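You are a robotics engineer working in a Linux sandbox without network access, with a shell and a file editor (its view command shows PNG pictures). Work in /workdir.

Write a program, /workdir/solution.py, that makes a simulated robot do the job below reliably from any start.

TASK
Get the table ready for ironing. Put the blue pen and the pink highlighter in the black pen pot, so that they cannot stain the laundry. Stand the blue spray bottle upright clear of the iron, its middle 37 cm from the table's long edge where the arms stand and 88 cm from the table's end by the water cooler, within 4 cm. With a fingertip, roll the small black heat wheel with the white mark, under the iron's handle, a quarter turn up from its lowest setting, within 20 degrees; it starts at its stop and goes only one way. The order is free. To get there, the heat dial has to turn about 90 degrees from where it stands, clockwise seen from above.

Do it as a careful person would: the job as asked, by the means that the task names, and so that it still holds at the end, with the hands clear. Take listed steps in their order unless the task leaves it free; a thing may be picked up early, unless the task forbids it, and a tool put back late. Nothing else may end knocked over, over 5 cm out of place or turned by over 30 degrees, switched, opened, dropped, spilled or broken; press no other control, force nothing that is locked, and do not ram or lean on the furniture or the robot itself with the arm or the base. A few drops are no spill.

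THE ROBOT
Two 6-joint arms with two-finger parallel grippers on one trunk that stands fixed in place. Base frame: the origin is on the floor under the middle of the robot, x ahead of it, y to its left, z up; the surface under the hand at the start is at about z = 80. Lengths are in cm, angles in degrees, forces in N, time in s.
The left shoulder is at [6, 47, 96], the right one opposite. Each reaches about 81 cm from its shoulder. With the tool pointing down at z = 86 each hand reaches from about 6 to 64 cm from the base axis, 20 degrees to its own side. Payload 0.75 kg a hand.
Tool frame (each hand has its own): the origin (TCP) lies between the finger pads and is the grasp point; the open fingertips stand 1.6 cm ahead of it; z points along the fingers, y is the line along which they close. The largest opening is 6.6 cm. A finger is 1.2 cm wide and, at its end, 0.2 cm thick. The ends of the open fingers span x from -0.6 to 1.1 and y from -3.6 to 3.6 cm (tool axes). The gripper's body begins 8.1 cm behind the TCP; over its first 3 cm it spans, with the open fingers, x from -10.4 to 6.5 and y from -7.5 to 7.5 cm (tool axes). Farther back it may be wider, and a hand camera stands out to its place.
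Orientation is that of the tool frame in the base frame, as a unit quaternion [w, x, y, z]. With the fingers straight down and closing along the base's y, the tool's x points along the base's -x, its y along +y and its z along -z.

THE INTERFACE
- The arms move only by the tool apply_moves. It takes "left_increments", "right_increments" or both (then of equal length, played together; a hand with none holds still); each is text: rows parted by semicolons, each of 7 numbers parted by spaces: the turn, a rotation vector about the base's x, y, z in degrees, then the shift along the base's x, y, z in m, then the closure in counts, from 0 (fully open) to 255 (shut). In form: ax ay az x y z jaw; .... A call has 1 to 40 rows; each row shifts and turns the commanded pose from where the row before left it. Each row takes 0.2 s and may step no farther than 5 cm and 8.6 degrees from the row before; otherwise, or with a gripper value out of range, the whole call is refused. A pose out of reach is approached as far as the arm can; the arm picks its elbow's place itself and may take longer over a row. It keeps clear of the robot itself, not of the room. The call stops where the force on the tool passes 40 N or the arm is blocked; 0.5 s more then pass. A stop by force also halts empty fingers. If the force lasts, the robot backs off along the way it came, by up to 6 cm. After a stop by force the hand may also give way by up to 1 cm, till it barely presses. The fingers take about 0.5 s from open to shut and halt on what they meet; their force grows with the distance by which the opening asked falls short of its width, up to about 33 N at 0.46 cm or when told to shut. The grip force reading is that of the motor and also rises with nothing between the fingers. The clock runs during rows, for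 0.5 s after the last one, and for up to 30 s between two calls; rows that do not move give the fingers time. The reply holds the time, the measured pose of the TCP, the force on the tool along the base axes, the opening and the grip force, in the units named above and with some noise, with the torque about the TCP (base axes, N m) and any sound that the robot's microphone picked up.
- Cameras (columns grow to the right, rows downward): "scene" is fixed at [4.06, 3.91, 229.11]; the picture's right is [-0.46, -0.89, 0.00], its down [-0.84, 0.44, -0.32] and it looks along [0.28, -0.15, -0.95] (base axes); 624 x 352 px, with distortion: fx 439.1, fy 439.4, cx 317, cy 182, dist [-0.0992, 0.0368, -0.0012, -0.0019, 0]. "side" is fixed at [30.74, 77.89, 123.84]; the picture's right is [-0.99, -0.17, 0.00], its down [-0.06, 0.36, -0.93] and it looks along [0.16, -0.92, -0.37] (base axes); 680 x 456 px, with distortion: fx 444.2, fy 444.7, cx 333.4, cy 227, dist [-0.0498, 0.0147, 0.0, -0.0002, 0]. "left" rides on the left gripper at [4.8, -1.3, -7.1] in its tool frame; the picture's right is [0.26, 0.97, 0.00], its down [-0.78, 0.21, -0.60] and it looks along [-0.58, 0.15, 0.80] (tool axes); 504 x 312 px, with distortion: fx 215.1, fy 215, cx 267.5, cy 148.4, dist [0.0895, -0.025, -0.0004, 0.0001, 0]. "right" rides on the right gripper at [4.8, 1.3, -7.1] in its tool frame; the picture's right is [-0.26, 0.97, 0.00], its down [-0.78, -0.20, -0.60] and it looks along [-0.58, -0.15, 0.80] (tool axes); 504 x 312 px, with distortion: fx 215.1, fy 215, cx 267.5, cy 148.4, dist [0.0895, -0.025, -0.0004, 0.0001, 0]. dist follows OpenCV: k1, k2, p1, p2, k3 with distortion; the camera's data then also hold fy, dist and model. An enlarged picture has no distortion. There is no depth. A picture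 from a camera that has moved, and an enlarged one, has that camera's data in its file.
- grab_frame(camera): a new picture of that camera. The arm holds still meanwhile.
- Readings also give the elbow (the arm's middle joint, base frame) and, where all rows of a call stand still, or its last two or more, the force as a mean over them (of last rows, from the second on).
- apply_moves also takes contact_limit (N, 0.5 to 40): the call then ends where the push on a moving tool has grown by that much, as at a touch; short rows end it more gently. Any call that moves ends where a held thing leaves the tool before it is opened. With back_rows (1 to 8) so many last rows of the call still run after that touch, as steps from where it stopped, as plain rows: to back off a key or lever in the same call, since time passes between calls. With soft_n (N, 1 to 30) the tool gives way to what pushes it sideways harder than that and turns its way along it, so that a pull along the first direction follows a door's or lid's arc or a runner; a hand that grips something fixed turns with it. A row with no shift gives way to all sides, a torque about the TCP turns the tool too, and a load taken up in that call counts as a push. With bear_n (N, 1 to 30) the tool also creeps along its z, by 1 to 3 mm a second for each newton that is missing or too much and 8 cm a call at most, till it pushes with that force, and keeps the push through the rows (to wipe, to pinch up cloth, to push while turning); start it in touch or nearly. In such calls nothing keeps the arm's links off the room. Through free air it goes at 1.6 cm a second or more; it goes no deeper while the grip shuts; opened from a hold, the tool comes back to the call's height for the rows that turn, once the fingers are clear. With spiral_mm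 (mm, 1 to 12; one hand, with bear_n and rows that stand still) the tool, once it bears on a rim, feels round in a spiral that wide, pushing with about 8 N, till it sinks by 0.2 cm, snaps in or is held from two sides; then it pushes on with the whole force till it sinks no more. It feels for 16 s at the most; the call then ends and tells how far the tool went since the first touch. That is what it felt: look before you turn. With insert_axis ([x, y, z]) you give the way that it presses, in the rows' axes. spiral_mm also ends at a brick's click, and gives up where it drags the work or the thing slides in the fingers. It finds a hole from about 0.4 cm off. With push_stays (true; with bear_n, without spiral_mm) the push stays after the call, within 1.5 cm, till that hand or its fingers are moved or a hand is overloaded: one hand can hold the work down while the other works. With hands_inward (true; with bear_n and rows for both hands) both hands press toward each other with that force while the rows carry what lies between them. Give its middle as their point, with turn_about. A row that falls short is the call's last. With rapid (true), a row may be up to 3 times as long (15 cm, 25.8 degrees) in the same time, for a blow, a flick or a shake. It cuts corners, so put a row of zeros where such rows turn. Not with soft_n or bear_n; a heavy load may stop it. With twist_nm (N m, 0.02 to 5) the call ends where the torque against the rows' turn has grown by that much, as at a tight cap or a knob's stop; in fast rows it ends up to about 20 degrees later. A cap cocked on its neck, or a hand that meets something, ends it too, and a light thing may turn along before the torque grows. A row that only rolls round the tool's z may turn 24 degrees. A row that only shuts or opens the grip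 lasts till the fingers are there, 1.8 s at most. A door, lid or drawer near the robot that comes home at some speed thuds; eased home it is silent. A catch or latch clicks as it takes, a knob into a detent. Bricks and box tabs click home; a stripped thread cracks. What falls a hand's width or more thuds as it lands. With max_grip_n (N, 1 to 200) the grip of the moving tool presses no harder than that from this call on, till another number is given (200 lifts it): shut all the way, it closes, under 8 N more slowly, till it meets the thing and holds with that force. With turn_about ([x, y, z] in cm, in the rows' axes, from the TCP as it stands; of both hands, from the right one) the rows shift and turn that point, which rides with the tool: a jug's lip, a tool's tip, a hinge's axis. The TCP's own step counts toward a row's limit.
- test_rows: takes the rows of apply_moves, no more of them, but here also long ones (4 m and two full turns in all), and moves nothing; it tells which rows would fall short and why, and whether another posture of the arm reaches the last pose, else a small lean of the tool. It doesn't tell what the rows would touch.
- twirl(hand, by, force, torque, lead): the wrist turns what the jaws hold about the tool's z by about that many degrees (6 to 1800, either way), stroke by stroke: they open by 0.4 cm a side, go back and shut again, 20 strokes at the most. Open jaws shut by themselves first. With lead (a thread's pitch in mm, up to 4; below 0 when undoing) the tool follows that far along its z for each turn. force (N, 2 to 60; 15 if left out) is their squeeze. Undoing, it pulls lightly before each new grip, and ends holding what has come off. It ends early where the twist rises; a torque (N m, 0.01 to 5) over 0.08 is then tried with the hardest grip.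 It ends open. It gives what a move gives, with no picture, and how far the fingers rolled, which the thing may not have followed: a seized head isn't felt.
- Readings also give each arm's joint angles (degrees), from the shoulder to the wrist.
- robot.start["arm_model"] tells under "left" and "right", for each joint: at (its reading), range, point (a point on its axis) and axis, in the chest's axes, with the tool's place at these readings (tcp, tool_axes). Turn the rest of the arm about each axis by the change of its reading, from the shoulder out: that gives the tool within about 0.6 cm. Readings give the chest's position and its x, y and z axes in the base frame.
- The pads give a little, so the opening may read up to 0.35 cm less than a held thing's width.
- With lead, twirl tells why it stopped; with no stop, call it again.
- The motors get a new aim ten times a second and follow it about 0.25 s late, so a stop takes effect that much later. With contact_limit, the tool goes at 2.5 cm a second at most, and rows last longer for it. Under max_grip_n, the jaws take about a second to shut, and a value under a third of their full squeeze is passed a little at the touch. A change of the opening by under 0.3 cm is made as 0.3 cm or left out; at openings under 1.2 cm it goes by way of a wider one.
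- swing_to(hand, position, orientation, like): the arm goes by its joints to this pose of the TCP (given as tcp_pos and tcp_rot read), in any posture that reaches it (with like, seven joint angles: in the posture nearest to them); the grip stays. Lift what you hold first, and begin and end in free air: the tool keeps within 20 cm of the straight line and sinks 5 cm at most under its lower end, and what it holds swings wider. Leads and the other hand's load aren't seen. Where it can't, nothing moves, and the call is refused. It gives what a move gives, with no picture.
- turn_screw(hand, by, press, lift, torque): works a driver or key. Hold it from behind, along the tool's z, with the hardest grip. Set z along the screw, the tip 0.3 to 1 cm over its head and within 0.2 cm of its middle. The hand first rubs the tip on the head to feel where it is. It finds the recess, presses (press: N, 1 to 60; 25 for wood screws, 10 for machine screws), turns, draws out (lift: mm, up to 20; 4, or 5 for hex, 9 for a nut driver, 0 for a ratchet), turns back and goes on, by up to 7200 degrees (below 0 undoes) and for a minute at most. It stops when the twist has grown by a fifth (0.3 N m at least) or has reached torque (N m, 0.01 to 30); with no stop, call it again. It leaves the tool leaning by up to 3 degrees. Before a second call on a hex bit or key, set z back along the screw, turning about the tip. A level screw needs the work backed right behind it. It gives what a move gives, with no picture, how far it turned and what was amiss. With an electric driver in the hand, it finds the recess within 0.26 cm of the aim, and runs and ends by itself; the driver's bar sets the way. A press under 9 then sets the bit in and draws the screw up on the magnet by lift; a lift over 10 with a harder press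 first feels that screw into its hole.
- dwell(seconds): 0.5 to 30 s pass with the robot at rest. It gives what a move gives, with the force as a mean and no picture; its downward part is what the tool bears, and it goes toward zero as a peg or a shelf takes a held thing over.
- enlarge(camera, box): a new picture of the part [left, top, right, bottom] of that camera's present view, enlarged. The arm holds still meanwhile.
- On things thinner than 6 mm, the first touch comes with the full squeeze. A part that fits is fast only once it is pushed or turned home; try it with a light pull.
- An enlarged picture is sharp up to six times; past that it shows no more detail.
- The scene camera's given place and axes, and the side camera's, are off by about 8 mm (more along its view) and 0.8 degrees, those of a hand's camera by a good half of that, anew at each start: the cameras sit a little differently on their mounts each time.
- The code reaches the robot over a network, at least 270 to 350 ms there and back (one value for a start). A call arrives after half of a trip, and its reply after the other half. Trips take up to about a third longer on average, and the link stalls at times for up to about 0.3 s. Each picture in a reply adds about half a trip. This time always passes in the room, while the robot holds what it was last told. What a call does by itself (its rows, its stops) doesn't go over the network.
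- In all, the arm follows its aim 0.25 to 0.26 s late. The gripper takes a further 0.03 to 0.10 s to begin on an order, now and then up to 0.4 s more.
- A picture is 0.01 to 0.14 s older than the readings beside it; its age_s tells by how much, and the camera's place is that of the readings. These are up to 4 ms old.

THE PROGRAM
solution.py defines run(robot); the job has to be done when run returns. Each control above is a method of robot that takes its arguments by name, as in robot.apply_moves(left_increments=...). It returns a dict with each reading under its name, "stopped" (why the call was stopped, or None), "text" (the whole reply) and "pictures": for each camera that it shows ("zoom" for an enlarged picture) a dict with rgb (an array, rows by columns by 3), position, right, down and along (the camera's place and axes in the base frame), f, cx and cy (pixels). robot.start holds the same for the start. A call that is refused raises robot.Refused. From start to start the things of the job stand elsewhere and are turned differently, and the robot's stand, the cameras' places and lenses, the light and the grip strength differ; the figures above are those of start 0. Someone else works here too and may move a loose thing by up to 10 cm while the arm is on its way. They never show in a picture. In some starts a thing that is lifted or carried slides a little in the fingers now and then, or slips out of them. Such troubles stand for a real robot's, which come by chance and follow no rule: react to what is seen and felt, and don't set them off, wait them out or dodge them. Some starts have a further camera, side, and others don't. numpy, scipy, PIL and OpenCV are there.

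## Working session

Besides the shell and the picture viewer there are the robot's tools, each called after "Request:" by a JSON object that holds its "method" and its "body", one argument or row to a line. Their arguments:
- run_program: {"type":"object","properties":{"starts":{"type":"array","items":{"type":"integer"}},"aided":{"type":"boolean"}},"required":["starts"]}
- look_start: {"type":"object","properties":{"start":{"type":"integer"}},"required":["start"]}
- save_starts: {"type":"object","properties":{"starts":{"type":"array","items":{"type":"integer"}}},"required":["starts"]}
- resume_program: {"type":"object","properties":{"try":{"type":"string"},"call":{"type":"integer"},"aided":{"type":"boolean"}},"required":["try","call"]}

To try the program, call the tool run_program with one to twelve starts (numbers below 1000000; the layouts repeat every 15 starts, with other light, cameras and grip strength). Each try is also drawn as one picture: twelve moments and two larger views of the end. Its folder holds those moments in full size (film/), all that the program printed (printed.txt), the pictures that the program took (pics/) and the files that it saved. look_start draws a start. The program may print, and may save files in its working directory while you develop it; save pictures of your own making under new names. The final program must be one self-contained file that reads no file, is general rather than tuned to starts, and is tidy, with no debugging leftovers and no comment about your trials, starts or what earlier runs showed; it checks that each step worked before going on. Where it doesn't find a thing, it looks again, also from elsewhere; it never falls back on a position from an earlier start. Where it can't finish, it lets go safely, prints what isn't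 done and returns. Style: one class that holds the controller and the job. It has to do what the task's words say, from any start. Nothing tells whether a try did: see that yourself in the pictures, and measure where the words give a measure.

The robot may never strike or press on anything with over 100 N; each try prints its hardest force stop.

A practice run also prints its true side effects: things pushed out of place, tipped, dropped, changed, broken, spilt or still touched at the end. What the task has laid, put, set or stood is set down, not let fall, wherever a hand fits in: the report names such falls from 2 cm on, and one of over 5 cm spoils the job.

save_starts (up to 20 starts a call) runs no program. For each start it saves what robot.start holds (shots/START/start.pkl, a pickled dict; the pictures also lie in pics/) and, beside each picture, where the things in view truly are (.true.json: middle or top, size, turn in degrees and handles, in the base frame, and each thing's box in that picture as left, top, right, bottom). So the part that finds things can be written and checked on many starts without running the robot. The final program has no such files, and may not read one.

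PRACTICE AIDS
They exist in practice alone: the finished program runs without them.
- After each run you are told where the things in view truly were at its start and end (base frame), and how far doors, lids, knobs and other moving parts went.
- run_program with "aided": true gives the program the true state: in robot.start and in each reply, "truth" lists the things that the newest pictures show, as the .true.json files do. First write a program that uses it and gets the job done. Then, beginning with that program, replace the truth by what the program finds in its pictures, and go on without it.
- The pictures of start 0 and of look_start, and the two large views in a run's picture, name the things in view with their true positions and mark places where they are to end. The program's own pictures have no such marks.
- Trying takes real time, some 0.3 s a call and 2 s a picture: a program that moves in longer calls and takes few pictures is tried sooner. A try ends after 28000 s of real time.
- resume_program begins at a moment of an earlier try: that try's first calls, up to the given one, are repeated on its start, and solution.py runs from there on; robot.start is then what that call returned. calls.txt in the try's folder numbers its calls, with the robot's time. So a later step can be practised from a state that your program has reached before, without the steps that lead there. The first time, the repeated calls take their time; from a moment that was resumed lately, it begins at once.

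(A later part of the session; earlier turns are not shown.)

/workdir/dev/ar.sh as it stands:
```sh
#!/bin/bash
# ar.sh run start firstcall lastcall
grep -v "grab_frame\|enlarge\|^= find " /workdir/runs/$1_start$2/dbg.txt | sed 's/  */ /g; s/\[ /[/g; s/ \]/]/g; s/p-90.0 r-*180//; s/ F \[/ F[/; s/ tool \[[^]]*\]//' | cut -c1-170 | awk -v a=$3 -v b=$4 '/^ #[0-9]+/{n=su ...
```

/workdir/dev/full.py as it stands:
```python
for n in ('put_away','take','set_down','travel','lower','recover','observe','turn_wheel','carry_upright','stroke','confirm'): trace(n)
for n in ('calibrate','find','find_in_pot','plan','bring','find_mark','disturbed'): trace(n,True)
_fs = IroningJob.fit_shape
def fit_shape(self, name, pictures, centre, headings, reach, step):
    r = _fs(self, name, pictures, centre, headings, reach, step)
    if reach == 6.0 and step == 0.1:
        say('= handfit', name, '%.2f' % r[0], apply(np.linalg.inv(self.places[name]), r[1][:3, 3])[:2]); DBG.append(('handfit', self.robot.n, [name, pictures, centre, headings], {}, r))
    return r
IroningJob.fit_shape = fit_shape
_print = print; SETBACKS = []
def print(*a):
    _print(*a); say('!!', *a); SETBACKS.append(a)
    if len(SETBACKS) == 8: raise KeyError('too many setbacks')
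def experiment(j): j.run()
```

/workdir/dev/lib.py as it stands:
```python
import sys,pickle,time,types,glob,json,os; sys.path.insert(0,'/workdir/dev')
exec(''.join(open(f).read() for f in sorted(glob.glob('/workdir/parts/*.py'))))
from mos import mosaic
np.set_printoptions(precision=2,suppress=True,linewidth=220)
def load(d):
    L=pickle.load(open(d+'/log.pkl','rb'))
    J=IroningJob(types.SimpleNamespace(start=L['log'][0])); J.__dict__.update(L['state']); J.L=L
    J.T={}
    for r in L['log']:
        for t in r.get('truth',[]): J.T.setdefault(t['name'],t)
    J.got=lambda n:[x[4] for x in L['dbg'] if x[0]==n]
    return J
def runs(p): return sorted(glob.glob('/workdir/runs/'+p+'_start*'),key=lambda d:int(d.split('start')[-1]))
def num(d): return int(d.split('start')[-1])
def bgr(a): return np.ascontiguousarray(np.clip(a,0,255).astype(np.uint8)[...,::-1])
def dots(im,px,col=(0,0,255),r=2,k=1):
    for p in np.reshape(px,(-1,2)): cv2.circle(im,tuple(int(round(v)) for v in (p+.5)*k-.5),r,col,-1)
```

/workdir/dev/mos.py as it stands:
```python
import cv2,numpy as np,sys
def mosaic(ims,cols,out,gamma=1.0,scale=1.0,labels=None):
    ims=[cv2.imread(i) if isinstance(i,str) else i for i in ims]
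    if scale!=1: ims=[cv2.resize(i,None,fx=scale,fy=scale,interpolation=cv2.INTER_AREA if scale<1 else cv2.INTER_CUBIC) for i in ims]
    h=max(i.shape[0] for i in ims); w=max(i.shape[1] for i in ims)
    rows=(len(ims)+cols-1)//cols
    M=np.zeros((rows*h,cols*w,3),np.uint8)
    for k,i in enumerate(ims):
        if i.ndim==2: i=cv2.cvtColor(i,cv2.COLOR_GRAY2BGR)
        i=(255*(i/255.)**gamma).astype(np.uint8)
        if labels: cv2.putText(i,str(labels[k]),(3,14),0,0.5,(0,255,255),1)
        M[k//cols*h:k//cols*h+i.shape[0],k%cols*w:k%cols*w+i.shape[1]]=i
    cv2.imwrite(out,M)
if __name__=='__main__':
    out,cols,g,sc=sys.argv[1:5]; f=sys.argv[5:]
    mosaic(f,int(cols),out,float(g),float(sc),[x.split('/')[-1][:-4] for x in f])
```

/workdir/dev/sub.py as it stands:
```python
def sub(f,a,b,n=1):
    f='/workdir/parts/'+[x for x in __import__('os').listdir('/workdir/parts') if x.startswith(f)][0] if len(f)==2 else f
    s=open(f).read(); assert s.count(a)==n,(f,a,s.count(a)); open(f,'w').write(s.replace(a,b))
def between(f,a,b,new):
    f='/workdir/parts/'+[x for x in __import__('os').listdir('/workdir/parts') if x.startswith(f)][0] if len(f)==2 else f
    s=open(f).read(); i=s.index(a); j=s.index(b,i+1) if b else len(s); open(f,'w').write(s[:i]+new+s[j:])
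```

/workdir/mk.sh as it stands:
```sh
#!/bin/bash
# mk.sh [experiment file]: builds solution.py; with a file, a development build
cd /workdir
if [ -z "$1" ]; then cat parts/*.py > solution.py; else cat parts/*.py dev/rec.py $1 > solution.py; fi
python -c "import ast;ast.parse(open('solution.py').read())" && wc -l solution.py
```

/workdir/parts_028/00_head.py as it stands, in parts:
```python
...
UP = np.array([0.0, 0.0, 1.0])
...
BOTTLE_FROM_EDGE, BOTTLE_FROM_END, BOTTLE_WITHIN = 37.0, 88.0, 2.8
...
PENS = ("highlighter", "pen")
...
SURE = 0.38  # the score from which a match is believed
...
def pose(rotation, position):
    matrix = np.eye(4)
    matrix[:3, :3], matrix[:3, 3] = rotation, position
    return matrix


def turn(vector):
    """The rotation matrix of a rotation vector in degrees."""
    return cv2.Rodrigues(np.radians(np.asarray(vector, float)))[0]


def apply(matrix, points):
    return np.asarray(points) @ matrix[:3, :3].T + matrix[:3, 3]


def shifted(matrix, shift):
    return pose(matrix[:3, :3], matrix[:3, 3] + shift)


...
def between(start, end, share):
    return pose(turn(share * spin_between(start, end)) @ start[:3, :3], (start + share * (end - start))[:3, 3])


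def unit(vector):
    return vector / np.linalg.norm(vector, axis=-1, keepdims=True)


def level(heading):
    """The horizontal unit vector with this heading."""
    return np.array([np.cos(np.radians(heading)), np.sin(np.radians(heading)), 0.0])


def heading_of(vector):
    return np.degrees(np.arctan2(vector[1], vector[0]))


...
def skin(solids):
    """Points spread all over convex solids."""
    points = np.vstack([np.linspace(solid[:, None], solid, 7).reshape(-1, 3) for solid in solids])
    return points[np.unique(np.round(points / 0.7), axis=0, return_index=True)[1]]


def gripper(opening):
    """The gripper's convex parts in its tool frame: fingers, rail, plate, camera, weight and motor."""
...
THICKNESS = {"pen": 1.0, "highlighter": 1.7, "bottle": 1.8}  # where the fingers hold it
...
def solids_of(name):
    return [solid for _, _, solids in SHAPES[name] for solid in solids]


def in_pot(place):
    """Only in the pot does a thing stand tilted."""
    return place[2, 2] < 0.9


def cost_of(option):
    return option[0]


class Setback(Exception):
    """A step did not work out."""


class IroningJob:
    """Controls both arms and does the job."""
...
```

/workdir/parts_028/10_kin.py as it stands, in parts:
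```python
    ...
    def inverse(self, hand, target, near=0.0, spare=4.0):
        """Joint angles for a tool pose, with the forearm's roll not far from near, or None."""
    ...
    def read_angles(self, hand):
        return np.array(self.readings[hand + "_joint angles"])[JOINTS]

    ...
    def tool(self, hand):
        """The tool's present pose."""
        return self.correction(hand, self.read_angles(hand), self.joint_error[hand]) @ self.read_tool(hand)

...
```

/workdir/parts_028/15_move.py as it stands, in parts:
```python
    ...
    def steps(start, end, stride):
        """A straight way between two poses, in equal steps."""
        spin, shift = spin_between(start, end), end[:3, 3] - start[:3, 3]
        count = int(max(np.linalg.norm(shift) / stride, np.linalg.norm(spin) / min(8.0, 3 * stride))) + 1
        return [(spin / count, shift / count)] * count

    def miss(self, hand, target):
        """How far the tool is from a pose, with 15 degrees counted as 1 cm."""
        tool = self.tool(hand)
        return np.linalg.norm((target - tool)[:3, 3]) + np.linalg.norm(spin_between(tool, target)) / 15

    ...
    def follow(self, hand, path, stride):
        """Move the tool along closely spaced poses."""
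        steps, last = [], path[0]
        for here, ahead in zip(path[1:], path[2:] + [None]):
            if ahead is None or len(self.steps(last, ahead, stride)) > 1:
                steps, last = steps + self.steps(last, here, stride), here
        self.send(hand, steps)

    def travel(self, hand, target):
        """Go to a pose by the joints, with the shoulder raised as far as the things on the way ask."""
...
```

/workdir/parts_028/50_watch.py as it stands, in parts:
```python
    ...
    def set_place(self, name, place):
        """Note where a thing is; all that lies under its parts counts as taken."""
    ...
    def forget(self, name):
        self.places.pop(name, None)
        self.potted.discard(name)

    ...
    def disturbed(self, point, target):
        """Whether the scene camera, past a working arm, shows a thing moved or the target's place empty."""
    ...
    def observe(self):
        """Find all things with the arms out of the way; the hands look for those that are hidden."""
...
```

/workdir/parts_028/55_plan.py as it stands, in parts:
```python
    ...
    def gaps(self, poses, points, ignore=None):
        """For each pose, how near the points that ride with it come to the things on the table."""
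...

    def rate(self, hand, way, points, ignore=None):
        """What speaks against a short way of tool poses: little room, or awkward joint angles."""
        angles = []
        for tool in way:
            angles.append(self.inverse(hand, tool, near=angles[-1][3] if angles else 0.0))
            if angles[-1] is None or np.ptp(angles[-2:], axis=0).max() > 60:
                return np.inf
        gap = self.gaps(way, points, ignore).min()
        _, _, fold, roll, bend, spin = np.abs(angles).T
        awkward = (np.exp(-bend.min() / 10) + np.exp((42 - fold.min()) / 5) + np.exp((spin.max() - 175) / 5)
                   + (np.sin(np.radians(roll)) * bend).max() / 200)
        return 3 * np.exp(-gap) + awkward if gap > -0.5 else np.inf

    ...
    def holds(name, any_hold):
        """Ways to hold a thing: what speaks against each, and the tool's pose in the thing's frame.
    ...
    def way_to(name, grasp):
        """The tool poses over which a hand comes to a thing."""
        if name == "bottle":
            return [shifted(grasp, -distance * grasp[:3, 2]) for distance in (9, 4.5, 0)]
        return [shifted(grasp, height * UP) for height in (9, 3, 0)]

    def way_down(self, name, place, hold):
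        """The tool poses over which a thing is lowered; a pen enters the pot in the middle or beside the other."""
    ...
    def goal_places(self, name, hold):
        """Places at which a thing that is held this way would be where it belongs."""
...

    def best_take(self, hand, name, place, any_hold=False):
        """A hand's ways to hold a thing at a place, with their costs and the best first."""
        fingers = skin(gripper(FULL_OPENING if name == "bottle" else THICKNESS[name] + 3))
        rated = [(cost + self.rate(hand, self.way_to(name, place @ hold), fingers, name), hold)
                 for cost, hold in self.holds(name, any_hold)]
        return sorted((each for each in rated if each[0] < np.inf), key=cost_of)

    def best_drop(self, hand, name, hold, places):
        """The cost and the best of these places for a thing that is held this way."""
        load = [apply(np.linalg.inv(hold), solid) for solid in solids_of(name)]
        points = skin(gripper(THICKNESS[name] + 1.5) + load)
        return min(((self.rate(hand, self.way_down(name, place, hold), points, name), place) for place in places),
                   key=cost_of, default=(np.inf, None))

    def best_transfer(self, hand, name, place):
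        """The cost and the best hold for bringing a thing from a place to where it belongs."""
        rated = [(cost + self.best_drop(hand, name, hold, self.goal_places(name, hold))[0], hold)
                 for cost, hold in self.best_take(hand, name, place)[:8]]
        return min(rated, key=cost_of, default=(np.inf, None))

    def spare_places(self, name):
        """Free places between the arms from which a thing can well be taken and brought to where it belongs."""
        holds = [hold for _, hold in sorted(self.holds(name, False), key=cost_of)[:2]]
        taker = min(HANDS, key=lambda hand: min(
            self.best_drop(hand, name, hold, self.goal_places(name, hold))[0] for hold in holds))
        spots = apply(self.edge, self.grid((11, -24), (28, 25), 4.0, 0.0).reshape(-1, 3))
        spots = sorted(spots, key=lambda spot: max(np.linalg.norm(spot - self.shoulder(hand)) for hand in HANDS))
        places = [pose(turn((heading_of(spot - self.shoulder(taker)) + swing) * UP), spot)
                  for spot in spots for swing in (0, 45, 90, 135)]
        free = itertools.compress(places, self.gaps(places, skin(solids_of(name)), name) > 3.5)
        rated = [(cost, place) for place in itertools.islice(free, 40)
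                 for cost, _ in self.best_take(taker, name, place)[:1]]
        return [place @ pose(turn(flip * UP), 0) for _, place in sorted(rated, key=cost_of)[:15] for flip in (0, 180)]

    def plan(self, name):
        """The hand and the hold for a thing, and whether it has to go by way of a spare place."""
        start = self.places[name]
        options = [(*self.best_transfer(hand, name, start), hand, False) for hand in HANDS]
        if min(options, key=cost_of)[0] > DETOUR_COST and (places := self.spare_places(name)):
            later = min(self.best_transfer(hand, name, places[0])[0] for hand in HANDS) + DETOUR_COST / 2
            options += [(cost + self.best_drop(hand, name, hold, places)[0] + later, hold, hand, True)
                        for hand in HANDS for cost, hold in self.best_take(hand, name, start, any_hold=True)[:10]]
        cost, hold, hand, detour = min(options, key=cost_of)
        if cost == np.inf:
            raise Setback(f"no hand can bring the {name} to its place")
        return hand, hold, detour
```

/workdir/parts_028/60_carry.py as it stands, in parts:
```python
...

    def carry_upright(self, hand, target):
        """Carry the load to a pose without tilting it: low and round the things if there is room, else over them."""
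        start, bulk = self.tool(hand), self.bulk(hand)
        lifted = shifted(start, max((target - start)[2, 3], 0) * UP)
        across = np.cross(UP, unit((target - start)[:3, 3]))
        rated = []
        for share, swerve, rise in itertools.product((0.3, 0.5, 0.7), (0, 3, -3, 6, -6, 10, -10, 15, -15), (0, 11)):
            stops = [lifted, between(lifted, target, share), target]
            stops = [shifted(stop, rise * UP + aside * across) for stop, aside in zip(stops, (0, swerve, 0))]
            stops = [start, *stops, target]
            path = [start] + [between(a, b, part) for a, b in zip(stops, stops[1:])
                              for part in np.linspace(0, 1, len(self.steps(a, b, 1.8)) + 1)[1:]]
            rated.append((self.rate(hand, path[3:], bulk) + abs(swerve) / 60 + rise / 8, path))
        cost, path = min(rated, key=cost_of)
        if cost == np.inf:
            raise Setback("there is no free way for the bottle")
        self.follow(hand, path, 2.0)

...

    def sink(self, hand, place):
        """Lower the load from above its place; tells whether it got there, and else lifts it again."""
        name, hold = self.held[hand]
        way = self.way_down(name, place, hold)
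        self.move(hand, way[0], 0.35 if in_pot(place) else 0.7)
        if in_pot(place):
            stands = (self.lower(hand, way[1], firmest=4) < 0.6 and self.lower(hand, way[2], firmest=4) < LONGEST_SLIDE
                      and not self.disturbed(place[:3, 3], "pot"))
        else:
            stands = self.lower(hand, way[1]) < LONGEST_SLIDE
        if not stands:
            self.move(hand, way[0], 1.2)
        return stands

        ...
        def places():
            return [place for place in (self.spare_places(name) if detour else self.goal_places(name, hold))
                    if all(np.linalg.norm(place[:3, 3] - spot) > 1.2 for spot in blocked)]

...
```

```bash
cd /workdir && dev/ar.sh 029 86 51 61 | cut -c1-175; for d in runs/027_* runs/029_*; do echo -n "$(basename $d | sed 's/.*start//'): "; grep -m1 -A0 "> take left bottle\|> take right bottle" $d/dbg.txt | sed 's/.*17.10//' | tr '\n' ' '; grep -m1 -A1 "> carry_upright" $d/dbg.txt | sed 's/  */ /g; s/F \[.*q/q/' | tr '\n' ' ' | cut -c1-150; echo; done | grep .; ls runs/029_start7011/pics | sed -n 1,400p | grep -E "^0(6[5-9]|7[0-9]).*png"
```

```text
 #52 t128 l rows3 <49.80 -4.72 98.05 h-82 p15.4 r-0> F[-17 16 2] w 6.6 0 q [39 42 69 90 40 -104] 
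> confirm left bottle 
= disturbed [50.5 -9.45 80.] bottle -> False 2.0s
 #55 t133 l rows3 <50.54 -9.10 96.81 h-82 p15.6 r-0> F[-19 18 2] w 6.6 0 q [42 51 55 84 37 -95] 
 #56 t135 l rows7 <50.65 -9.24 96.85 h-82 p15.3 r1> F[-7 6 3] w 1.87 33 q [42 51 54 85 37 -96] 
 #57 t137 l rows5 <50.84 -9.28 97.88 h-82 p17.9 r-1> F[-7 6 -8] w 1.86 33 q [42 51 51 76 37 -86] 
 ~ in hand bottle [51.1 -9.9 87.9] off [0.61 -0.84 -0.04] yaw -87.0 tilt 2.0 exp 3
 #58 t138 l rows4 <50.75 -9.51 100.33 h-82 p16.0 r0> F[0 -1 -11] w 1.85 33 q [42 50 49 76 38 -85] 
 ~ in hand bottle [51.2 -10.4 90.4] off [0.5 -0.8 0.02] yaw -88.0 tilt 0.0 exp 1
> set_down left False 
> carry_upright left <59.62 22.08 101.35 h-24 p15.3 r1> 
!! Setback: there is no free way for the bottle
> recover 
> set_down left True 
> carry_upright left <33.69 8.16 101.35 h-54 p15.3 r1> 
 #59 t144 l rows36 <50.89 -9.37 113.48 h-81 p14.6 r2> F[-16 11 -3] w 1.85 33 q [42 53 18 52 49 -53] 
 ~ in hand bottle [51.3 -9.9 100.9] off [0.11 -0.26 -2.64] yaw -87.0 tilt 1.0 exp 2
= disturbed [33.8 8. 80.] None -> False 1.4s
> carry_upright left <33.69 8.16 101.35 h-54 p15.3 r1> 
!! Setback: there is no free way for the bottle
> lower left <50.89 -9.37 88.48 h-81 p14.6 r2> 
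68:  h-172 p30.0 r-0>  > carry_upright left <60.26 27.75 101.36 h-48 p30.0 r0>   #106 t229 l rows20 <60.48 27.82 102.71 h-47 p29.7 r1> q [ 9 17 93 65 37 -86]  
69:  h-164 p22.0 r-0>  > carry_upright left <65.40 26.71 101.54 h0 p21.9 r0>   #69 t155 l rows23 <65.54 26.35 102.84 h0 p21.7 r3> q [ 27 24 87 -83 26 87]  
70:  h-172 p45.0 r-0>  > carry_upright left <59.69 31.40 101.56 h-12 p45.2 r0>   #64 t154 l rows19 <59.85 30.99 99.93 h-9 p47.9 r3> q [ 19 16 90 -13 32 16]  
71:  h-164 p22.0 r-0>  > carry_upright left <59.46 22.47 101.30 h-48 p22.4 r0>   #69 t155 l rows20 <59.83 22.33 104.17 h-47 p19.9 r1> q [ 15 18 95 90 29 -103]  
72:  h-172 p45.0 r-0>  > carry_upright left <60.07 31.90 101.53 h-12 p44.9 r0>   #66 t153 l rows19 <60.06 31.37 100.84 h-10 p46.1 r3> q [ 18 15 91 -10 31 17]  
73:  h-164 p15.0 r-0>  > carry_upright left <64.94 27.00 101.34 h0 p15.2 r0>   #68 t146 l rows23 <65.76 26.39 104.11 h-0 p11.9 r4> q [ 26 24 91 70 -28 -59]  
74:  h-172 p30.0 r-0>  > carry_upright left <60.31 27.14 101.55 h0 p22.0 r0>   #88 t194 l rows23 <60.36 26.33 103.69 h-2 p20.7 r4> q [ 29 15 100 -92 27 100]  
75:  h-172 p30.0 r-0>  > carry_upright left <60.49 26.03 101.54 h-48 p29.7 r1>   #72 t153 l rows19 <60.87 26.08 103.22 h-48 p29.4 r2> q [ 9 18 90 67 37 -84]  
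76:  h-164 p15.0 r-0>  > carry_upright left <60.00 19.78 101.43 h-12 p15.2 r0>   #70 t153 l rows24 <51.40 -14.00 99.49 h-72 p17.1 r0> q [ 48 57 37 59 28 -65] STOP nd): the f
77:  h-172 p30.0 r-0>  > carry_upright left <60.22 27.33 101.50 h-48 p29.9 r1>   #69 t149 l rows20 <60.23 27.32 103.29 h-48 p29.3 r2> q [ 9 17 92 66 37 -83]  
78:  h-172 p30.0 r-0>  > carry_upright left <60.44 27.22 101.64 h-48 p30.0 r0>   #69 t150 l rows19 <60.89 27.07 103.71 h-49 p28.9 r1> q [ 8 18 90 70 38 -86]  
79:  h-172 p30.0 r-0>  > carry_upright left <59.95 28.24 101.49 h-48 p30.0 r-0>   #69 t154 l rows20 <60.10 27.86 103.67 h-48 p28.6 r1> q [ 8 16 93 69 36 -88]  
7011:  h-164 p15.0 r-0>  > carry_upright left <64.88 27.85 101.51 h0 p15.3 r0>   #68 t149 l rows27 <76.99 16.53 99.54 h-15 p16.6 r5> q [ 26 57 36 -36 15 35] STOP and): the for
80:  h0 p45.0 r0>  > carry_upright right <39.42 -7.98 101.52 h76 p45.2 r-0>   #67 t155 r rows10 <39.61 -7.31 100.67 h77 p47.2 r1> q [ 42 11 96 35 41 -56]  
81:  h-164 p15.0 r-0>  > carry_upright left <64.87 27.97 101.32 h0 p15.6 r0>   #69 t149 l rows23 <65.95 26.94 103.66 h-0 p13.2 r4> q [ 26 24 91 73 -30 -65]  
82:  h0 p45.0 r0>  > carry_upright right <34.98 4.41 101.21 h79 p45.1 r0>   #69 t168 r rows22 <34.54 4.21 102.82 h80 p46.1 r1> q [ 57 20 79 21 44 -36]  
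83:  h-172 p30.0 r-0>  > carry_upright left <60.71 27.50 101.40 h-48 p30.2 r0>   #107 t228 l rows20 <60.61 27.77 102.83 h-47 p29.5 r1> q [ 9 18 92 65 37 -86]  
84:  h-164 p22.0 r-0>  > carry_upright left <65.05 26.60 101.33 h0 p22.0 r0>   #64 t152 l rows22 <64.94 26.08 103.26 h0 p21.0 r3> q [ 27 23 88 -84 26 88]  
85:  h-172 p45.0 r-0>  > carry_upright left <59.57 31.43 101.55 h-12 p45.3 r0>   #67 t166 l rows19 <59.72 31.02 100.10 h-9 p47.5 r3> q [ 19 16 90 -13 31 16]  
86:  h-172 p15.0 r-0>  > carry_upright left <59.62 22.08 101.35 h-24 p15.3 r1>  !! Setback: there is no free way for the bottle 
87:  h-172 p45.0 r-0>  > carry_upright left <59.66 31.99 101.55 h-12 p45.1 r-0>   #87 t191 l rows19 <59.78 31.62 100.50 h-10 p46.5 r2> q [ 18 14 92 -10 31 17]  
88:  h-164 p15.0 r-0>  > carry_upright left <65.48 26.80 101.64 h0 p14.9 r1>   #69 t150 l rows22 <69.55 11.70 102.58 h-30 p14.2 r3> q [ 28 41 63 80 2 -78]  
89:  h-172 p30.0 r-0>  > carry_upright left <60.21 26.70 101.53 h-48 p30.2 r-0>   #67 t149 l rows20 <60.25 26.79 103.47 h-48 p29.6 r2> q [ 9 17 91 66 38 -83]  
9008:  h-172 p30.0 r-0>  > carry_upright left <60.47 27.55 101.56 h-48 p30.1 r0>   #102 t224 l rows20 <60.29 27.62 103.12 h-47 p29.7 r2> q [ 9 17 92 64 37 -86]  
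065_zoom.png
066_zoom.png
067_zoom.png
068_zoom.png
071_scene.png
072_zoom.png
074_scene.png
075_zoom.png
```

```bash
cd /workdir && python - <<'E'
import cv2,numpy as np
a=cv2.imread('runs/029_start7011/pics/072_zoom.png'); b=cv2.imread('runs/029_start7011/pics/071_scene.png')
print(a.shape,b.shape)
import glob
c=cv2.imread(sorted(glob.glob('runs/029_start7011/pics/000_side.png')+glob.glob('runs/029_start7011/pics/000_left.png'))[-1])
h=500; cv2.imwrite('v/a.png',np.hstack([cv2.resize(x,(int(x.shape[1]*h/x.shape[0]),h)) for x in (a,b)]))
E
```

```text
(350, 624, 3) (352, 624, 3)
```

View /workdir/v/a.png

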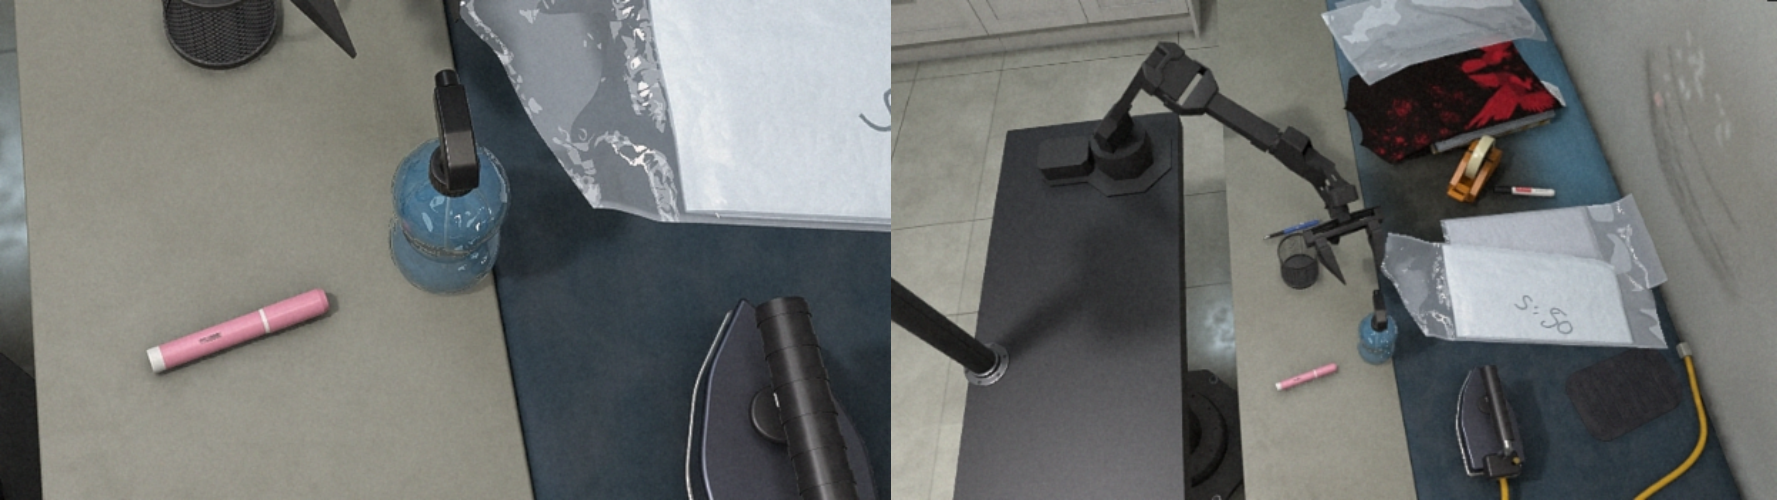

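```bash
cd /workdir && export OMP_NUM_THREADS=1 OPENBLAS_NUM_THREADS=1 && cat > dev/k0.py <<'E'
# cache the situations in which the bottle was first planned
exec(open('/workdir/dev/lib.py').read())
out={}
for run in ('025','026','027','029'):
  for d in runs(run):
    J=load(d); D=J.L['dbg']; i=[k for k,x in enumerate(D) if x[0]=='plan' and x[2][0]=='bottle'][0]; places={}
    for x in D[:i]:
        if x[0]=='find' and len(x[2])==2 and x[4][0]>SURE: places[x[2][0]]=x[4][1]
    potted=[x[2][0] for x in D[:i] if x[0]=='plan' and not x[4][2]]
    for n in potted: places.pop(n,None)
    s=dict(J.L['log'][0]); s['pictures']={c:dict(p,rgb=p['rgb'][:2,:2]) for c,p in s['pictures'].items()}
    out[d.split('/')[-1]]=dict(start=s,places=places,goal=J.goal,edge=J.edge,joint_error=J.joint_error)
pickle.dump(out,open('/workdir/v/bottle.pkl','wb')); print(len(out))
E
python dev/k0.py; cat > dev/k1.py <<'E'
exec(open('/workdir/dev/lib.py').read())
B=pickle.load(open('/workdir/v/bottle.pkl','rb'))
def sit(k):
    S=B[k]; J=IroningJob(types.SimpleNamespace(start=S['start'])); J.goal,J.edge=S['goal'],S['edge']
    for n,p in S['places'].items(): J.set_place(n,p)
    return J
def show(J,h,path,pts):
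    near=0
    for T in path:
        q=J.inverse(h,T,near=near); near=q[3] if q is not None else near
        print('   ',T[:3,3],'h%.0f'%heading_of(T[:3,2]),None if q is None else q.round(0),'gap %.1f'%J.gaps([T],pts)[0])
if __name__=='__main__':
    J=sit('029_start86'); print({n:p[:3,3] for n,p in J.places.items()},J.goal)
    h,hold,det=J.plan('bottle'); P=J.places['bottle']; J.forget('bottle'); J.held[h]=('bottle',hold)
    pts=skin(gripper(1.8)+J.load(h)); c,place=J.best_drop(h,'bottle',hold,J.goal_places('bottle',hold))
    a=shifted(P@hold,3.5*UP); b=J.way_down('bottle',place,hold)[0]
    for sw in (0,-6,-10):
        print('swerve',sw); m=shifted(between(a,b,.5),sw*np.cross(UP,unit((b-a)[:3,3])))
        show(J,h,[between(a,m,s) for s in np.linspace(0,1,7)]+[between(m,b,s) for s in np.linspace(0,1,7)[1:]],pts)
E
python dev/k1.py
```

```text
48
{'pot': array([48.  ,  9.65, 80.  ]), 'bottle': array([50.5 , -9.45, 80.  ]), 'iron': array([ 69.  , -25.75,  80.  ]), 'highlighter': array([ 33.7 , -20.15,  80.  ]), 'pen': array([44.2, 19.5, 80. ])} [59.8 22.  80. ]
swerve 0
    [ 50.5   -9.15 100.6 ] h-82 [ 42.  48.  53.  80.  40. -89.] gap 6.0
    [ 51.26  -6.54 100.68] h-78 [ 40.  44.  61.  85.  37. -95.] gap 6.0
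    [ 52.02  -3.92 100.77] h-75 [  38.   40.   69.   90.   35. -101.] gap 6.0
    [ 52.77  -1.31 100.85] h-71 [  36.   36.   75.   94.   34. -105.] gap 4.3
    [ 53.53   1.31 100.93] h-68 [  35.   33.   80.   98.   33. -110.] gap 2.4
    [ 54.29   3.92 101.02] h-65 [  33.   30.   85.  102.   31. -114.] gap 0.8
    [ 55.05   6.54 101.1 ] h-61 [  31.   28.   89.  106.   30. -117.] gap -0.0
    [ 55.81   9.15 101.18] h-58 [  29.   26.   92.  110.   30. -121.] gap 0.0
    [ 56.57  11.77 101.27] h-54 [  27.   24.   95.  113.   29. -124.] gap 1.0
    [ 57.32  14.38 101.35] h-50 [  24.   22.   98.  116.   28. -126.] gap 2.6
    [ 58.08  16.99 101.43] h-47 [  22.   21.  100.  119.   28. -129.] gap 4.5
    [ 58.84  19.61 101.52] h-44 [  20.   20.  102.  122.   27. -131.] gap 5.4
    [ 59.6   22.22 101.6 ] h-40 [  18.   19.  103.  124.   26. -133.] gap 6.0
swerve -6
    [ 50.5   -9.15 100.6 ] h-82 [ 42.  48.  53.  80.  40. -89.] gap 6.0
    [ 52.22  -6.81 100.68] h-78 [ 39.  46.  57.  82.  38. -92.] gap 6.0
    [ 53.94  -4.48 100.77] h-75 [ 37.  44.  61.  85.  36. -95.] gap 6.0
    [ 55.65  -2.14 100.85] h-71 [ 35.  42.  64.  87.  35. -97.] gap 6.0
    [ 57.37   0.19 100.93] h-68 [ 33.  41.  66.  88.  33. -98.] gap 5.6
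    [ 59.09   2.53 101.02] h-65 [  31.   40.   68.   90.   32. -100.] gap 5.5
    [ 60.81   4.87 101.1 ] h-61 [  29.   39.   69.   91.   31. -100.] gap 5.9
    [ 60.61   7.76 101.18] h-58 [  27.   35.   77.   98.   29. -107.] gap 5.0
    [ 60.41  10.65 101.27] h-54 [  26.   31.   84.  104.   28. -114.] gap 4.6
    [ 60.2   13.54 101.35] h-50 [  24.   27.   89.  110.   27. -119.] gap 4.9
    [ 60.    16.44 101.43] h-47 [  22.   24.   95.  115.   27. -125.] gap 5.9
    [ 59.8   19.33 101.52] h-44 [  20.   21.   99.  120.   27. -129.] gap 6.0
    [ 59.6   22.22 101.6 ] h-40 [  18.   19.  103.  124.   26. -133.] gap 6.0
swerve -10
    [ 50.5   -9.15 100.6 ] h-82 [ 42.  48.  53.  80.  40. -89.] gap 6.0
    [ 52.86  -7.   100.68] h-78 [ 39.  47.  54.  80.  38. -90.] gap 6.0
    [ 55.22  -4.85 100.77] h-75 [ 37.  47.  55.  81.  37. -90.] gap 6.0
    [ 57.57  -2.7  100.85] h-71 [ 35.  47.  55.  81.  36. -90.] gap 6.0
    [ 59.93  -0.55 100.93] h-68 [ 32.  47.  55.  80.  35. -89.] gap 6.0
    [ 62.29   1.6  101.02] h-65 [ 30.  47.  54.  79.  34. -88.] gap 6.0
    [ 64.65   3.75 101.1 ] h-61 [ 28.  48.  52.  78.  32. -85.] gap 6.0
    [ 63.81   6.83 101.18] h-58 [ 27.  41.  65.  88.  30. -96.] gap 6.0
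    [ 62.97   9.91 101.27] h-54 [  25.   36.   75.   97.   28. -106.] gap 6.0
    [ 62.12  12.99 101.35] h-50 [  24.   31.   83.  105.   27. -114.] gap 6.0
    [ 61.28  16.07 101.43] h-47 [  22.   26.   91.  112.   26. -121.] gap 6.0
    [ 60.44  19.14 101.52] h-44 [  20.   22.   97.  119.   26. -128.] gap 6.0
    [ 59.6   22.22 101.6 ] h-40 [  18.   19.  103.  124.   26. -133.] gap 6.0
```

```bash
cd /workdir && export OMP_NUM_THREADS=1 OPENBLAS_NUM_THREADS=1 && grep -n "best_drop" parts/*.py | cut -c1-150 && python - <<'E'
exec(open('/workdir/dev/sub.py').read())
sub('55','''    def rate(self, hand, way, points, ignore=None):''','''    def rate(self, hand, way, points, ignore=None, near=0.0):''')
sub('55','near=angles[-1][3] if angles else 0.0))','near=angles[-1][3] if angles else near))')
sub('55','def best_take(','def takes(')
between('55','''    def best_drop(''','''    def best_transfer(''','''    def drops(self, hand, name, hold, places):
        """The places that suit a thing that is held this way, with their costs and the best first."""
        load = [apply(np.linalg.inv(hold), solid) for solid in solids_of(name)]
        points = skin(gripper(THICKNESS[name] + 1.5) + load)
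        return ranked((self.rate(hand, self.way_down(name, place, hold), points, name), place) for place in places)

    def drop_cost(self, hand, name, hold, places):
        return min(map(cost_of, self.drops(hand, name, hold, places)), default=np.inf)

    def upright_way(self, hand, target):
        """The cost and poses of the best way that keeps the load upright: low and round the things, else over them.

        The laundry at the back of the table is not mapped, so the way keeps from there.
        """
        start, bulk, roll = self.tool(hand), self.bulk(hand), self.read_angles(hand)[3]
        lifted = shifted(start, max((target - start)[2, 3], 0) * UP)
        across = np.cross(UP, unit((target - start)[:3, 3]))
        rated = []
        for share, swerve, rise in itertools.product((0.35, 0.65), (0, 3.5, -3.5, 7, -7, 12, -12), (0, 11)):
            via = shifted(between(lifted, target, share), swerve * across)
            stops = [start, *(shifted(stop, rise * UP) for stop in (lifted, via, target)), target]
            way = [start] + [between(a, b, part) for a, b in zip(stops, stops[1:])
                             for part in np.linspace(0, 1, len(self.steps(a, b, 1.8)) + 1)[1:]]
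            too_far = max(apply(np.linalg.inv(self.edge), via[:3, 3])[0] - BOTTLE_FROM_EDGE, 0)
            detour = abs(swerve) / 60 + rise / 8 + (too_far / 8) ** 2
            rated.append((self.rate(hand, way[3:], bulk, near=roll) + detour, way))
        return min(rated, key=cost_of)

''')
sub('55','''        rated = [(cost + self.rate(hand, self.way_to(name, place @ hold), fingers, name), hold)
                 for cost, hold in self.holds(name, any_hold)]
        return sorted((each for each in rated if each[0] < np.inf), key=cost_of)
''','''        return ranked((cost + self.rate(hand, self.way_to(name, place @ hold), fingers, name), hold)
                      for cost, hold in self.holds(name, any_hold))
''')
sub('55','self.best_drop(hand, name, hold, self.goal_places(name, hold))[0]','self.drop_cost(hand, name, hold, self.goal_places(name, hold))',2)
sub('55','self.best_drop(hand, name, hold, places)[0]','self.drop_cost(hand, name, hold, places)')
sub('55','self.best_take(','self.takes(',3)
sub('55','sorted(self.holds(name, False), key=cost_of)[:2]','ranked(self.holds(name, False))[:2]')
sub('55','sorted(rated, key=cost_of)[:15]','ranked(rated)[:15]')
sub('00','''def cost_of(option):
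    return option[0]
''','''def cost_of(option):
    return option[0]


def ranked(options):
    """The options that are possible at all, with the cheapest first."""
    return sorted((option for option in options if cost_of(option) < np.inf), key=cost_of)
''')
between('60','''    def carry_upright(''','''    def sink(''','''    def carry(self, hand, drops):
        """Carry the load over the best of these places, for the bottle counting the way there; gives the place."""
        name, hold = self.held[hand]
        if name in PENS:
            _, place = drops[0]
            self.travel(hand, self.way_down(name, place, hold)[0])
            return place
        options = []
        for cost, place in drops[:12]:
            way_cost, way = self.upright_way(hand, self.way_down(name, place, hold)[0])
            options.append((cost + way_cost, place, way))
        cost, place, way = min(options, key=cost_of)
        if cost == np.inf:
            raise Setback("there is no free way for the bottle")
        self.follow(hand, way, 2.0)
        return place

    def bring(self, hand, places):
        """Get the load over one of its places and check that nothing has moved meanwhile; gives the place."""
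        name, hold = self.held[hand]
        for _ in range(4):
            if not (drops := self.drops(hand, name, hold, places())):
                break
            place = self.carry(hand, drops)
            if self.disturbed(place[:3, 3], "pot" if in_pot(place) else None):
                self.observe()
            elif self.miss(hand, self.way_down(name, place, hold)[0]) < 4:
                return place
        raise Setback(f"no place is found for the {name}")

''')
E
sed -i "s/'carry_upright'/'follow'/" dev/full.py; sed -i "s/'follow',/'carry',/" dev/full.py; ./mk.sh; cat > dev/k2.py <<'E'
exec(open('/workdir/dev/k1.py').read().split("if __name__")[0])
from multiprocessing import Pool
def trial(job):
    k,seed,move=job; rng=np.random.default_rng(seed); J=sit(k); t=time.process_time()
    if move:
        while True:
            P=shifted(J.places['pot'],rng.uniform(4,10)*level(rng.uniform(0,360)))
            if np.linalg.norm(P[:3,3]-J.places['bottle'][:3,3])>9 and np.linalg.norm(P[:3,3]-J.goal)>9: break
        J.set_place('pot',P)
    legs=[]
    for leg in range(3):
        try: h,hold,det=J.plan('bottle')
        except Setback as e: return k,'NOPLAN',legs
        hold=pose(turn(rng.normal(0,1,3))@hold[:3,:3],hold[:3,3]+rng.normal(0,.2,3))
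        T=shifted(J.places['bottle']@hold,rng.uniform(3.3,5.2)*UP); J.forget('bottle'); J.held={h:('bottle',hold)}
        q=J.inverse(h,T,spare=0)
        if q is None: return k,'NOLIFT',legs
        J.tool=lambda hand:T; J.read_angles=lambda hand:q; J.width=lambda hand:1.8; W=[]; J.follow=lambda hand,way,s:W.extend(way)
        drops=J.drops(h,'bottle',hold,J.spare_places('bottle') if det else J.goal_places('bottle',hold))
        if not drops: return k,'NODROP',legs
        try: place=J.carry(h,drops)
        except Setback: return k,'NOWAY',legs+[(h,det,J.places['pot'][:2,3])]
        Q=[q]
        for w in W: a=J.inverse(h,w,near=Q[-1][3],spare=0); Q.append(Q[-1] if a is None else a)
        Q=np.array(Q); W=np.array(W)
        legs.append(dict(h=h[0],bend=np.abs(Q[:,4]).min(),fold=Q[:,2].min(),gap=J.gaps(W[3:],J.bulk(h)).min(),out=W[:,0,3].max()-J.goal[0],z=W[:,2,3].max(),spin=np.abs(Q[:,5]).max(),t=time.process_time()-t))
        J.held={}; J.set_place('bottle',place)
        if not det: return k,'ok',legs
    return k,'LOOP',legs
if __name__=='__main__':
    cv2.setNumThreads(1); move=len(sys.argv)>1 and sys.argv[1]=='move'
    with Pool(2) as P: R=P.map(trial,[(k,i,move) for i,k in enumerate(sorted(B))])
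    print(Counter(r[1] for r in R),'legs',Counter(len(r[2]) for r in R))
    L=[l for r in R if r[1]=='ok' for l in r[2]]
    for f in ('bend','fold','gap','out','z','spin','t'): print(f,np.percentile([l[f] for l in L],[0,5,25,50,75,95,100]))
    for k,s,legs in R:
        if s!='ok' or any(l['bend']<12 or l['gap']<1.5 or l['out']>5 or l['z']>105 for l in legs): print(k,s,[{a:(b if isinstance(b,str) else round(float(b),1)) for a,b in l.items()} if isinstance(l,dict) else l for l in legs])
E
timeout 560 python dev/k2.py
```

```text
parts/55_plan.py:112:    def best_drop(self, hand, name, hold, places):
parts/55_plan.py:121:        rated = [(cost + self.best_drop(hand, name, hold, self.goal_places(name, hold))[0], hold)
parts/55_plan.py:129:            self.best_drop(hand, name, hold, self.goal_places(name, hold))[0] for hold in holds))
parts/55_plan.py:145:            options += [(cost + self.best_drop(hand, name, hold, places)[0] + later, hold, hand, True)
parts/60_carry.py:65:            cost, place = self.best_drop(hand, name, hold, places())
1346 solution.py
Counter({'ok': 48}) legs Counter({1: 40, 2: 8})
bend [17.3  24.72 30.62 35.13 39.94 50.47 51.93]
fold [28.58 36.33 48.31 50.23 52.92 64.03 71.64]
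gap [1.12 2.13 3.14 3.98 5.14 6.   6.  ]
out [-9.86 -9.63 -0.42 -0.19 -0.01  0.33  3.1 ]
z [101.17 101.34 101.56 101.69 101.96 102.21 102.47]
spin [ 50.73  52.82  68.69  86.96  94.14 120.33 156.29]
t [ 3.71  4.73  5.8   6.09 10.18 19.16 21.63]
026_start65 ok [{'h': 'r', 'bend': 36.3, 'fold': 56.6, 'gap': 4.9, 'out': -9.7, 'z': 101.7, 'spin': 66.6, 't': 10.4}, {'h': 'l', 'bend': 48.0, 'fold': 28.6, 'gap': 1.1, 'out': -0.4, 'z': 102.0, 'spin': 55.7, 't': 15.3}]
029_start80 ok [{'h': 'r', 'bend': 40.0, 'fold': 45.7, 'gap': 5.1, 'out': -9.6, 'z': 102.4, 'spin': 67.3, 't': 10.1}, {'h': 'l', 'bend': 32.7, 'fold': 52.2, 'gap': 1.1, 'out': -0.1, 'z': 101.8, 'spin': 57.1, 't': 15.1}]
```

```bash
cd /workdir && export OMP_NUM_THREADS=1 OPENBLAS_NUM_THREADS=1 && timeout 570 python dev/k2.py move | cut -c1-330
```

```text
Counter({'ok': 47, 'NOWAY': 1}) legs Counter({1: 41, 2: 7})
bend [14.68 20.94 30.28 35.43 40.88 58.37 75.42]
fold [28.56 40.9  47.69 50.24 52.74 68.48 74.33]
gap [0.49 0.76 3.3  4.63 6.   6.   6.  ]
out [-9.63 -9.43 -0.41 -0.2   0.06  3.41  8.3 ]
z [101.36 101.45 101.59 101.77 101.95 102.24 102.57]
spin [  7.89  37.41  71.63  86.36  96.74 117.67 128.9 ]
t [ 3.57  4.82  5.49  5.85  7.39 17.12 18.5 ]
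026_start56 ok [{'h': 'l', 'bend': 20.5, 'fold': 52.6, 'gap': 0.7, 'out': -0.5, 'z': 102.1, 'spin': 114.9, 't': 7.5}]
026_start65 ok [{'h': 'r', 'bend': 36.8, 'fold': 53.0, 'gap': 6.0, 'out': -9.6, 'z': 101.9, 'spin': 69.2, 't': 10.5}, {'h': 'l', 'bend': 38.8, 'fold': 65.9, 'gap': 0.5, 'out': -0.7, 'z': 102.2, 'spin': 74.4, 't': 16.5}]
027_start72 ok [{'h': 'l', 'bend': 34.8, 'fold': 50.6, 'gap': 1.1, 'out': 0.6, 'z': 101.4, 'spin': 52.7, 't': 5.5}]
027_start75 ok [{'h': 'l', 'bend': 18.9, 'fold': 46.8, 'gap': 1.5, 'out': 3.6, 'z': 102.3, 'spin': 81.7, 't': 5.5}]
029_start80 NOWAY [('right', True, array([44.22, -3.34]))]
029_start82 ok [{'h': 'r', 'bend': 75.4, 'fold': 55.8, 'gap': 3.5, 'out': -9.4, 'z': 102.6, 'spin': 86.9, 't': 6.0}, {'h': 'l', 'bend': 36.9, 'fold': 28.6, 'gap': 0.5, 'out': 0.1, 'z': 102.0, 'spin': 7.9, 't': 10.7}]
029_start86 ok [{'h': 'l', 'bend': 27.1, 'fold': 49.4, 'gap': 0.8, 'out': 8.1, 'z': 101.6, 'spin': 128.9, 't': 6.5}]
029_start89 ok [{'h': 'l', 'bend': 21.2, 'fold': 48.6, 'gap': 1.9, 'out': 8.3, 'z': 101.5, 'spin': 86.4, 't': 5.4}]
```

```bash
cd /workdir && export OMP_NUM_THREADS=1 OPENBLAS_NUM_THREADS=1 && cat > dev/k3.py <<'E'
exec(open('/workdir/dev/k2.py').read().split("if __name__")[0])
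K=sorted(B); uw=IroningJob.upright_way; ca=IroningJob.carry
def carry(self,h,drops):
    print('carry',h,self.tool(h)[:3,3],self.read_angles(h).round(0),{n:p[:2,3] for n,p in self.places.items()})
    print('  drops',[(round(c,2),p[:2,3].round(0).tolist(),round(heading_of(p[:3,0]))) for c,p in drops[:12]],len(drops))
    print('  ways',[round(self.upright_way(h,self.way_down('bottle',p,self.held[h][1])[0])[0],2) for c,p in drops[:12]])
    f=self.follow; W=[]; self.follow=lambda hand,way,s:(W.extend(way),f(hand,way,s))
    try: r=ca(self,h,drops)
    except Setback:
        show(self,h,[shifted(self.tool(h),z*UP) for z in range(0,13,2)],self.bulk(h)); raise
    P=dict(self.places)
    for n in P: self.places={n:P[n]}; print('  ',n,self.gaps(W,self.bulk(h)).round(1))
    self.places=P; return r
IroningJob.carry=carry
trial(('029_start80',K.index('029_start80'),False)); print(); trial(('029_start80',K.index('029_start80'),True))
E
python dev/k3.py | cut -c1-330
```

```text
Traceback (most recent call last):
  File "/workdir/dev/k3.py", line 1, in <module>
    exec(open('/workdir/dev/k2.py').read().split("if __name__")[0])
    ~~~~^^^^^^^^^^^^^^^^^^^^^^^^^^^^^^^^^^^^^^^^^^^^^^^^^^^^^^^^^^^
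  File "<string>", line 1
    exec(open('/workdir/dev/k1.py').read().split("
                                                 ^
SyntaxError: unterminated string literal (detected at line 1)
```

```bash
cd /workdir && export OMP_NUM_THREADS=1 OPENBLAS_NUM_THREADS=1 && sed -i '1s/.*/exec(open("\/workdir\/dev\/k2.py").read().rsplit("if __name__",1)[0])/' dev/k3.py && python dev/k3.py | cut -c1-330
```

```text
carry right [ 55.98 -10.06 102.37] [ 25.  41.  46.  41.  73. -66.] {'pot': array([48.55,  3.65]), 'iron': array([ 74.15, -27.  ]), 'highlighter': array([ 40.75, -25.7 ]), 'pen': array([38.3, 16.6])}
  drops [(np.float64(0.17), [39.0, -8.0], 76), (np.float64(0.19), [39.0, -12.0], 74), (np.float64(0.19), [43.0, -8.0], 79), (np.float64(0.2), [39.0, -4.0], 78), (np.float64(0.27), [43.0, -8.0], -11), (np.float64(0.28), [39.0, -8.0], -14), (np.float64(0.29), [39.0, -12.0], -16), (np.float64(0.3), [39.0, -8.0], 121), (np.float64(0
  ways [np.float64(0.27), np.float64(0.27), np.float64(0.27), np.float64(0.35), np.float64(0.34), np.float64(0.35), np.float64(0.36), np.float64(0.42), np.float64(0.39), np.float64(0.44), np.float64(0.48), np.float64(0.5)]
   pot [6.  6.  6.  6.  5.9 5.5 5.2 5.1 5.2 5.5 5.9 6.  6.  6. ]
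   iron [6. 6. 6. 6. 6. 6. 6. 6. 6. 6. 6. 6. 6. 6.]
   highlighter [6. 6. 6. 6. 6. 6. 6. 6. 6. 6. 6. 6. 6. 6.]
   pen [6. 6. 6. 6. 6. 6. 6. 6. 6. 6. 6. 6. 6. 6.]
carry left [ 39.14  -8.3  100.87] [ 50.  38.  54.  36.  56. -56.] {'pot': array([48.55,  3.65]), 'iron': array([ 74.15, -27.  ]), 'highlighter': array([ 40.75, -25.7 ]), 'pen': array([38.3, 16.6])}
  drops [(np.float64(0.07), [66.0, 22.0], 144), (np.float64(0.11), [66.0, 22.0], 156), (np.float64(0.12), [66.0, 22.0], 132), (np.float64(0.17), [66.0, 22.0], 168), (np.float64(0.19), [66.0, 22.0], 120), (np.float64(0.37), [66.0, 22.0], 180), (np.float64(0.52), [66.0, 22.0], 108), (np.float64(4.39), [66.0, 22.0], -168), (np.floa
  ways [np.float64(1.38), np.float64(1.4), np.float64(1.35), np.float64(1.43), np.float64(1.35), np.float64(1.62), np.float64(1.63), np.float64(5.67), np.float64(13.71)]
   pot [6.  6.  5.9 4.7 3.6 2.6 1.9 1.3 1.1 1.2 1.6 2.3 3.1 2.3 1.8 1.6 1.7 2.2 2.9 3.8 4.9 6.  6.  6.  6.  6.  6.  6.  6.  6. ]
   iron [6. 6. 6. 6. 6. 6. 6. 6. 6. 6. 6. 6. 6. 6. 6. 6. 6. 6. 6. 6. 6. 6. 6. 6. 6. 6. 6. 6. 6. 6.]
   highlighter [6. 6. 6. 6. 6. 6. 6. 6. 6. 6. 6. 6. 6. 6. 6. 6. 6. 6. 6. 6. 6. 6. 6. 6. 6. 6. 6. 6. 6. 6.]
   pen [6.  6.  6.  6.  6.  6.  6.  6.  6.  6.  6.  6.  5.2 5.2 5.1 5.1 5.  5.  4.9 5.  5.2 6.  6.  6.  6.  6.  6.  6.  6.  6. ]

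carry right [ 56.68 -10.12 100.44] [ 26.  38.  54.  39.  63. -65.] {'pot': array([44.22, -3.34]), 'iron': array([ 74.15, -27.  ]), 'highlighter': array([ 40.75, -25.7 ]), 'pen': array([38.3, 16.6])}
  drops [(np.float64(0.19), [39.0, 8.0], 85)] 1
  ways [inf]
    [ 56.68 -10.12 100.44] h79 [ 26.  38.  54.  39.  63. -65.] gap 6.0
    [ 56.68 -10.12 102.44] h79 [ 26.  38.  50.  38.  66. -63.] gap 6.0
    [ 56.68 -10.12 104.44] h79 [ 26.  39.  46.  37.  69. -60.] gap 6.0
    [ 56.68 -10.12 106.44] h79 [ 26.  40.  40.  36.  73. -57.] gap 6.0
    [ 56.68 -10.12 108.44] h79 [ 26.  42.  33.  35.  78. -54.] gap 6.0
    [ 56.68 -10.12 110.44] h79 [ 26.  47.  19.  34.  85. -49.] gap 6.0
    [ 56.68 -10.12 112.44] h79 None gap 6.0
```

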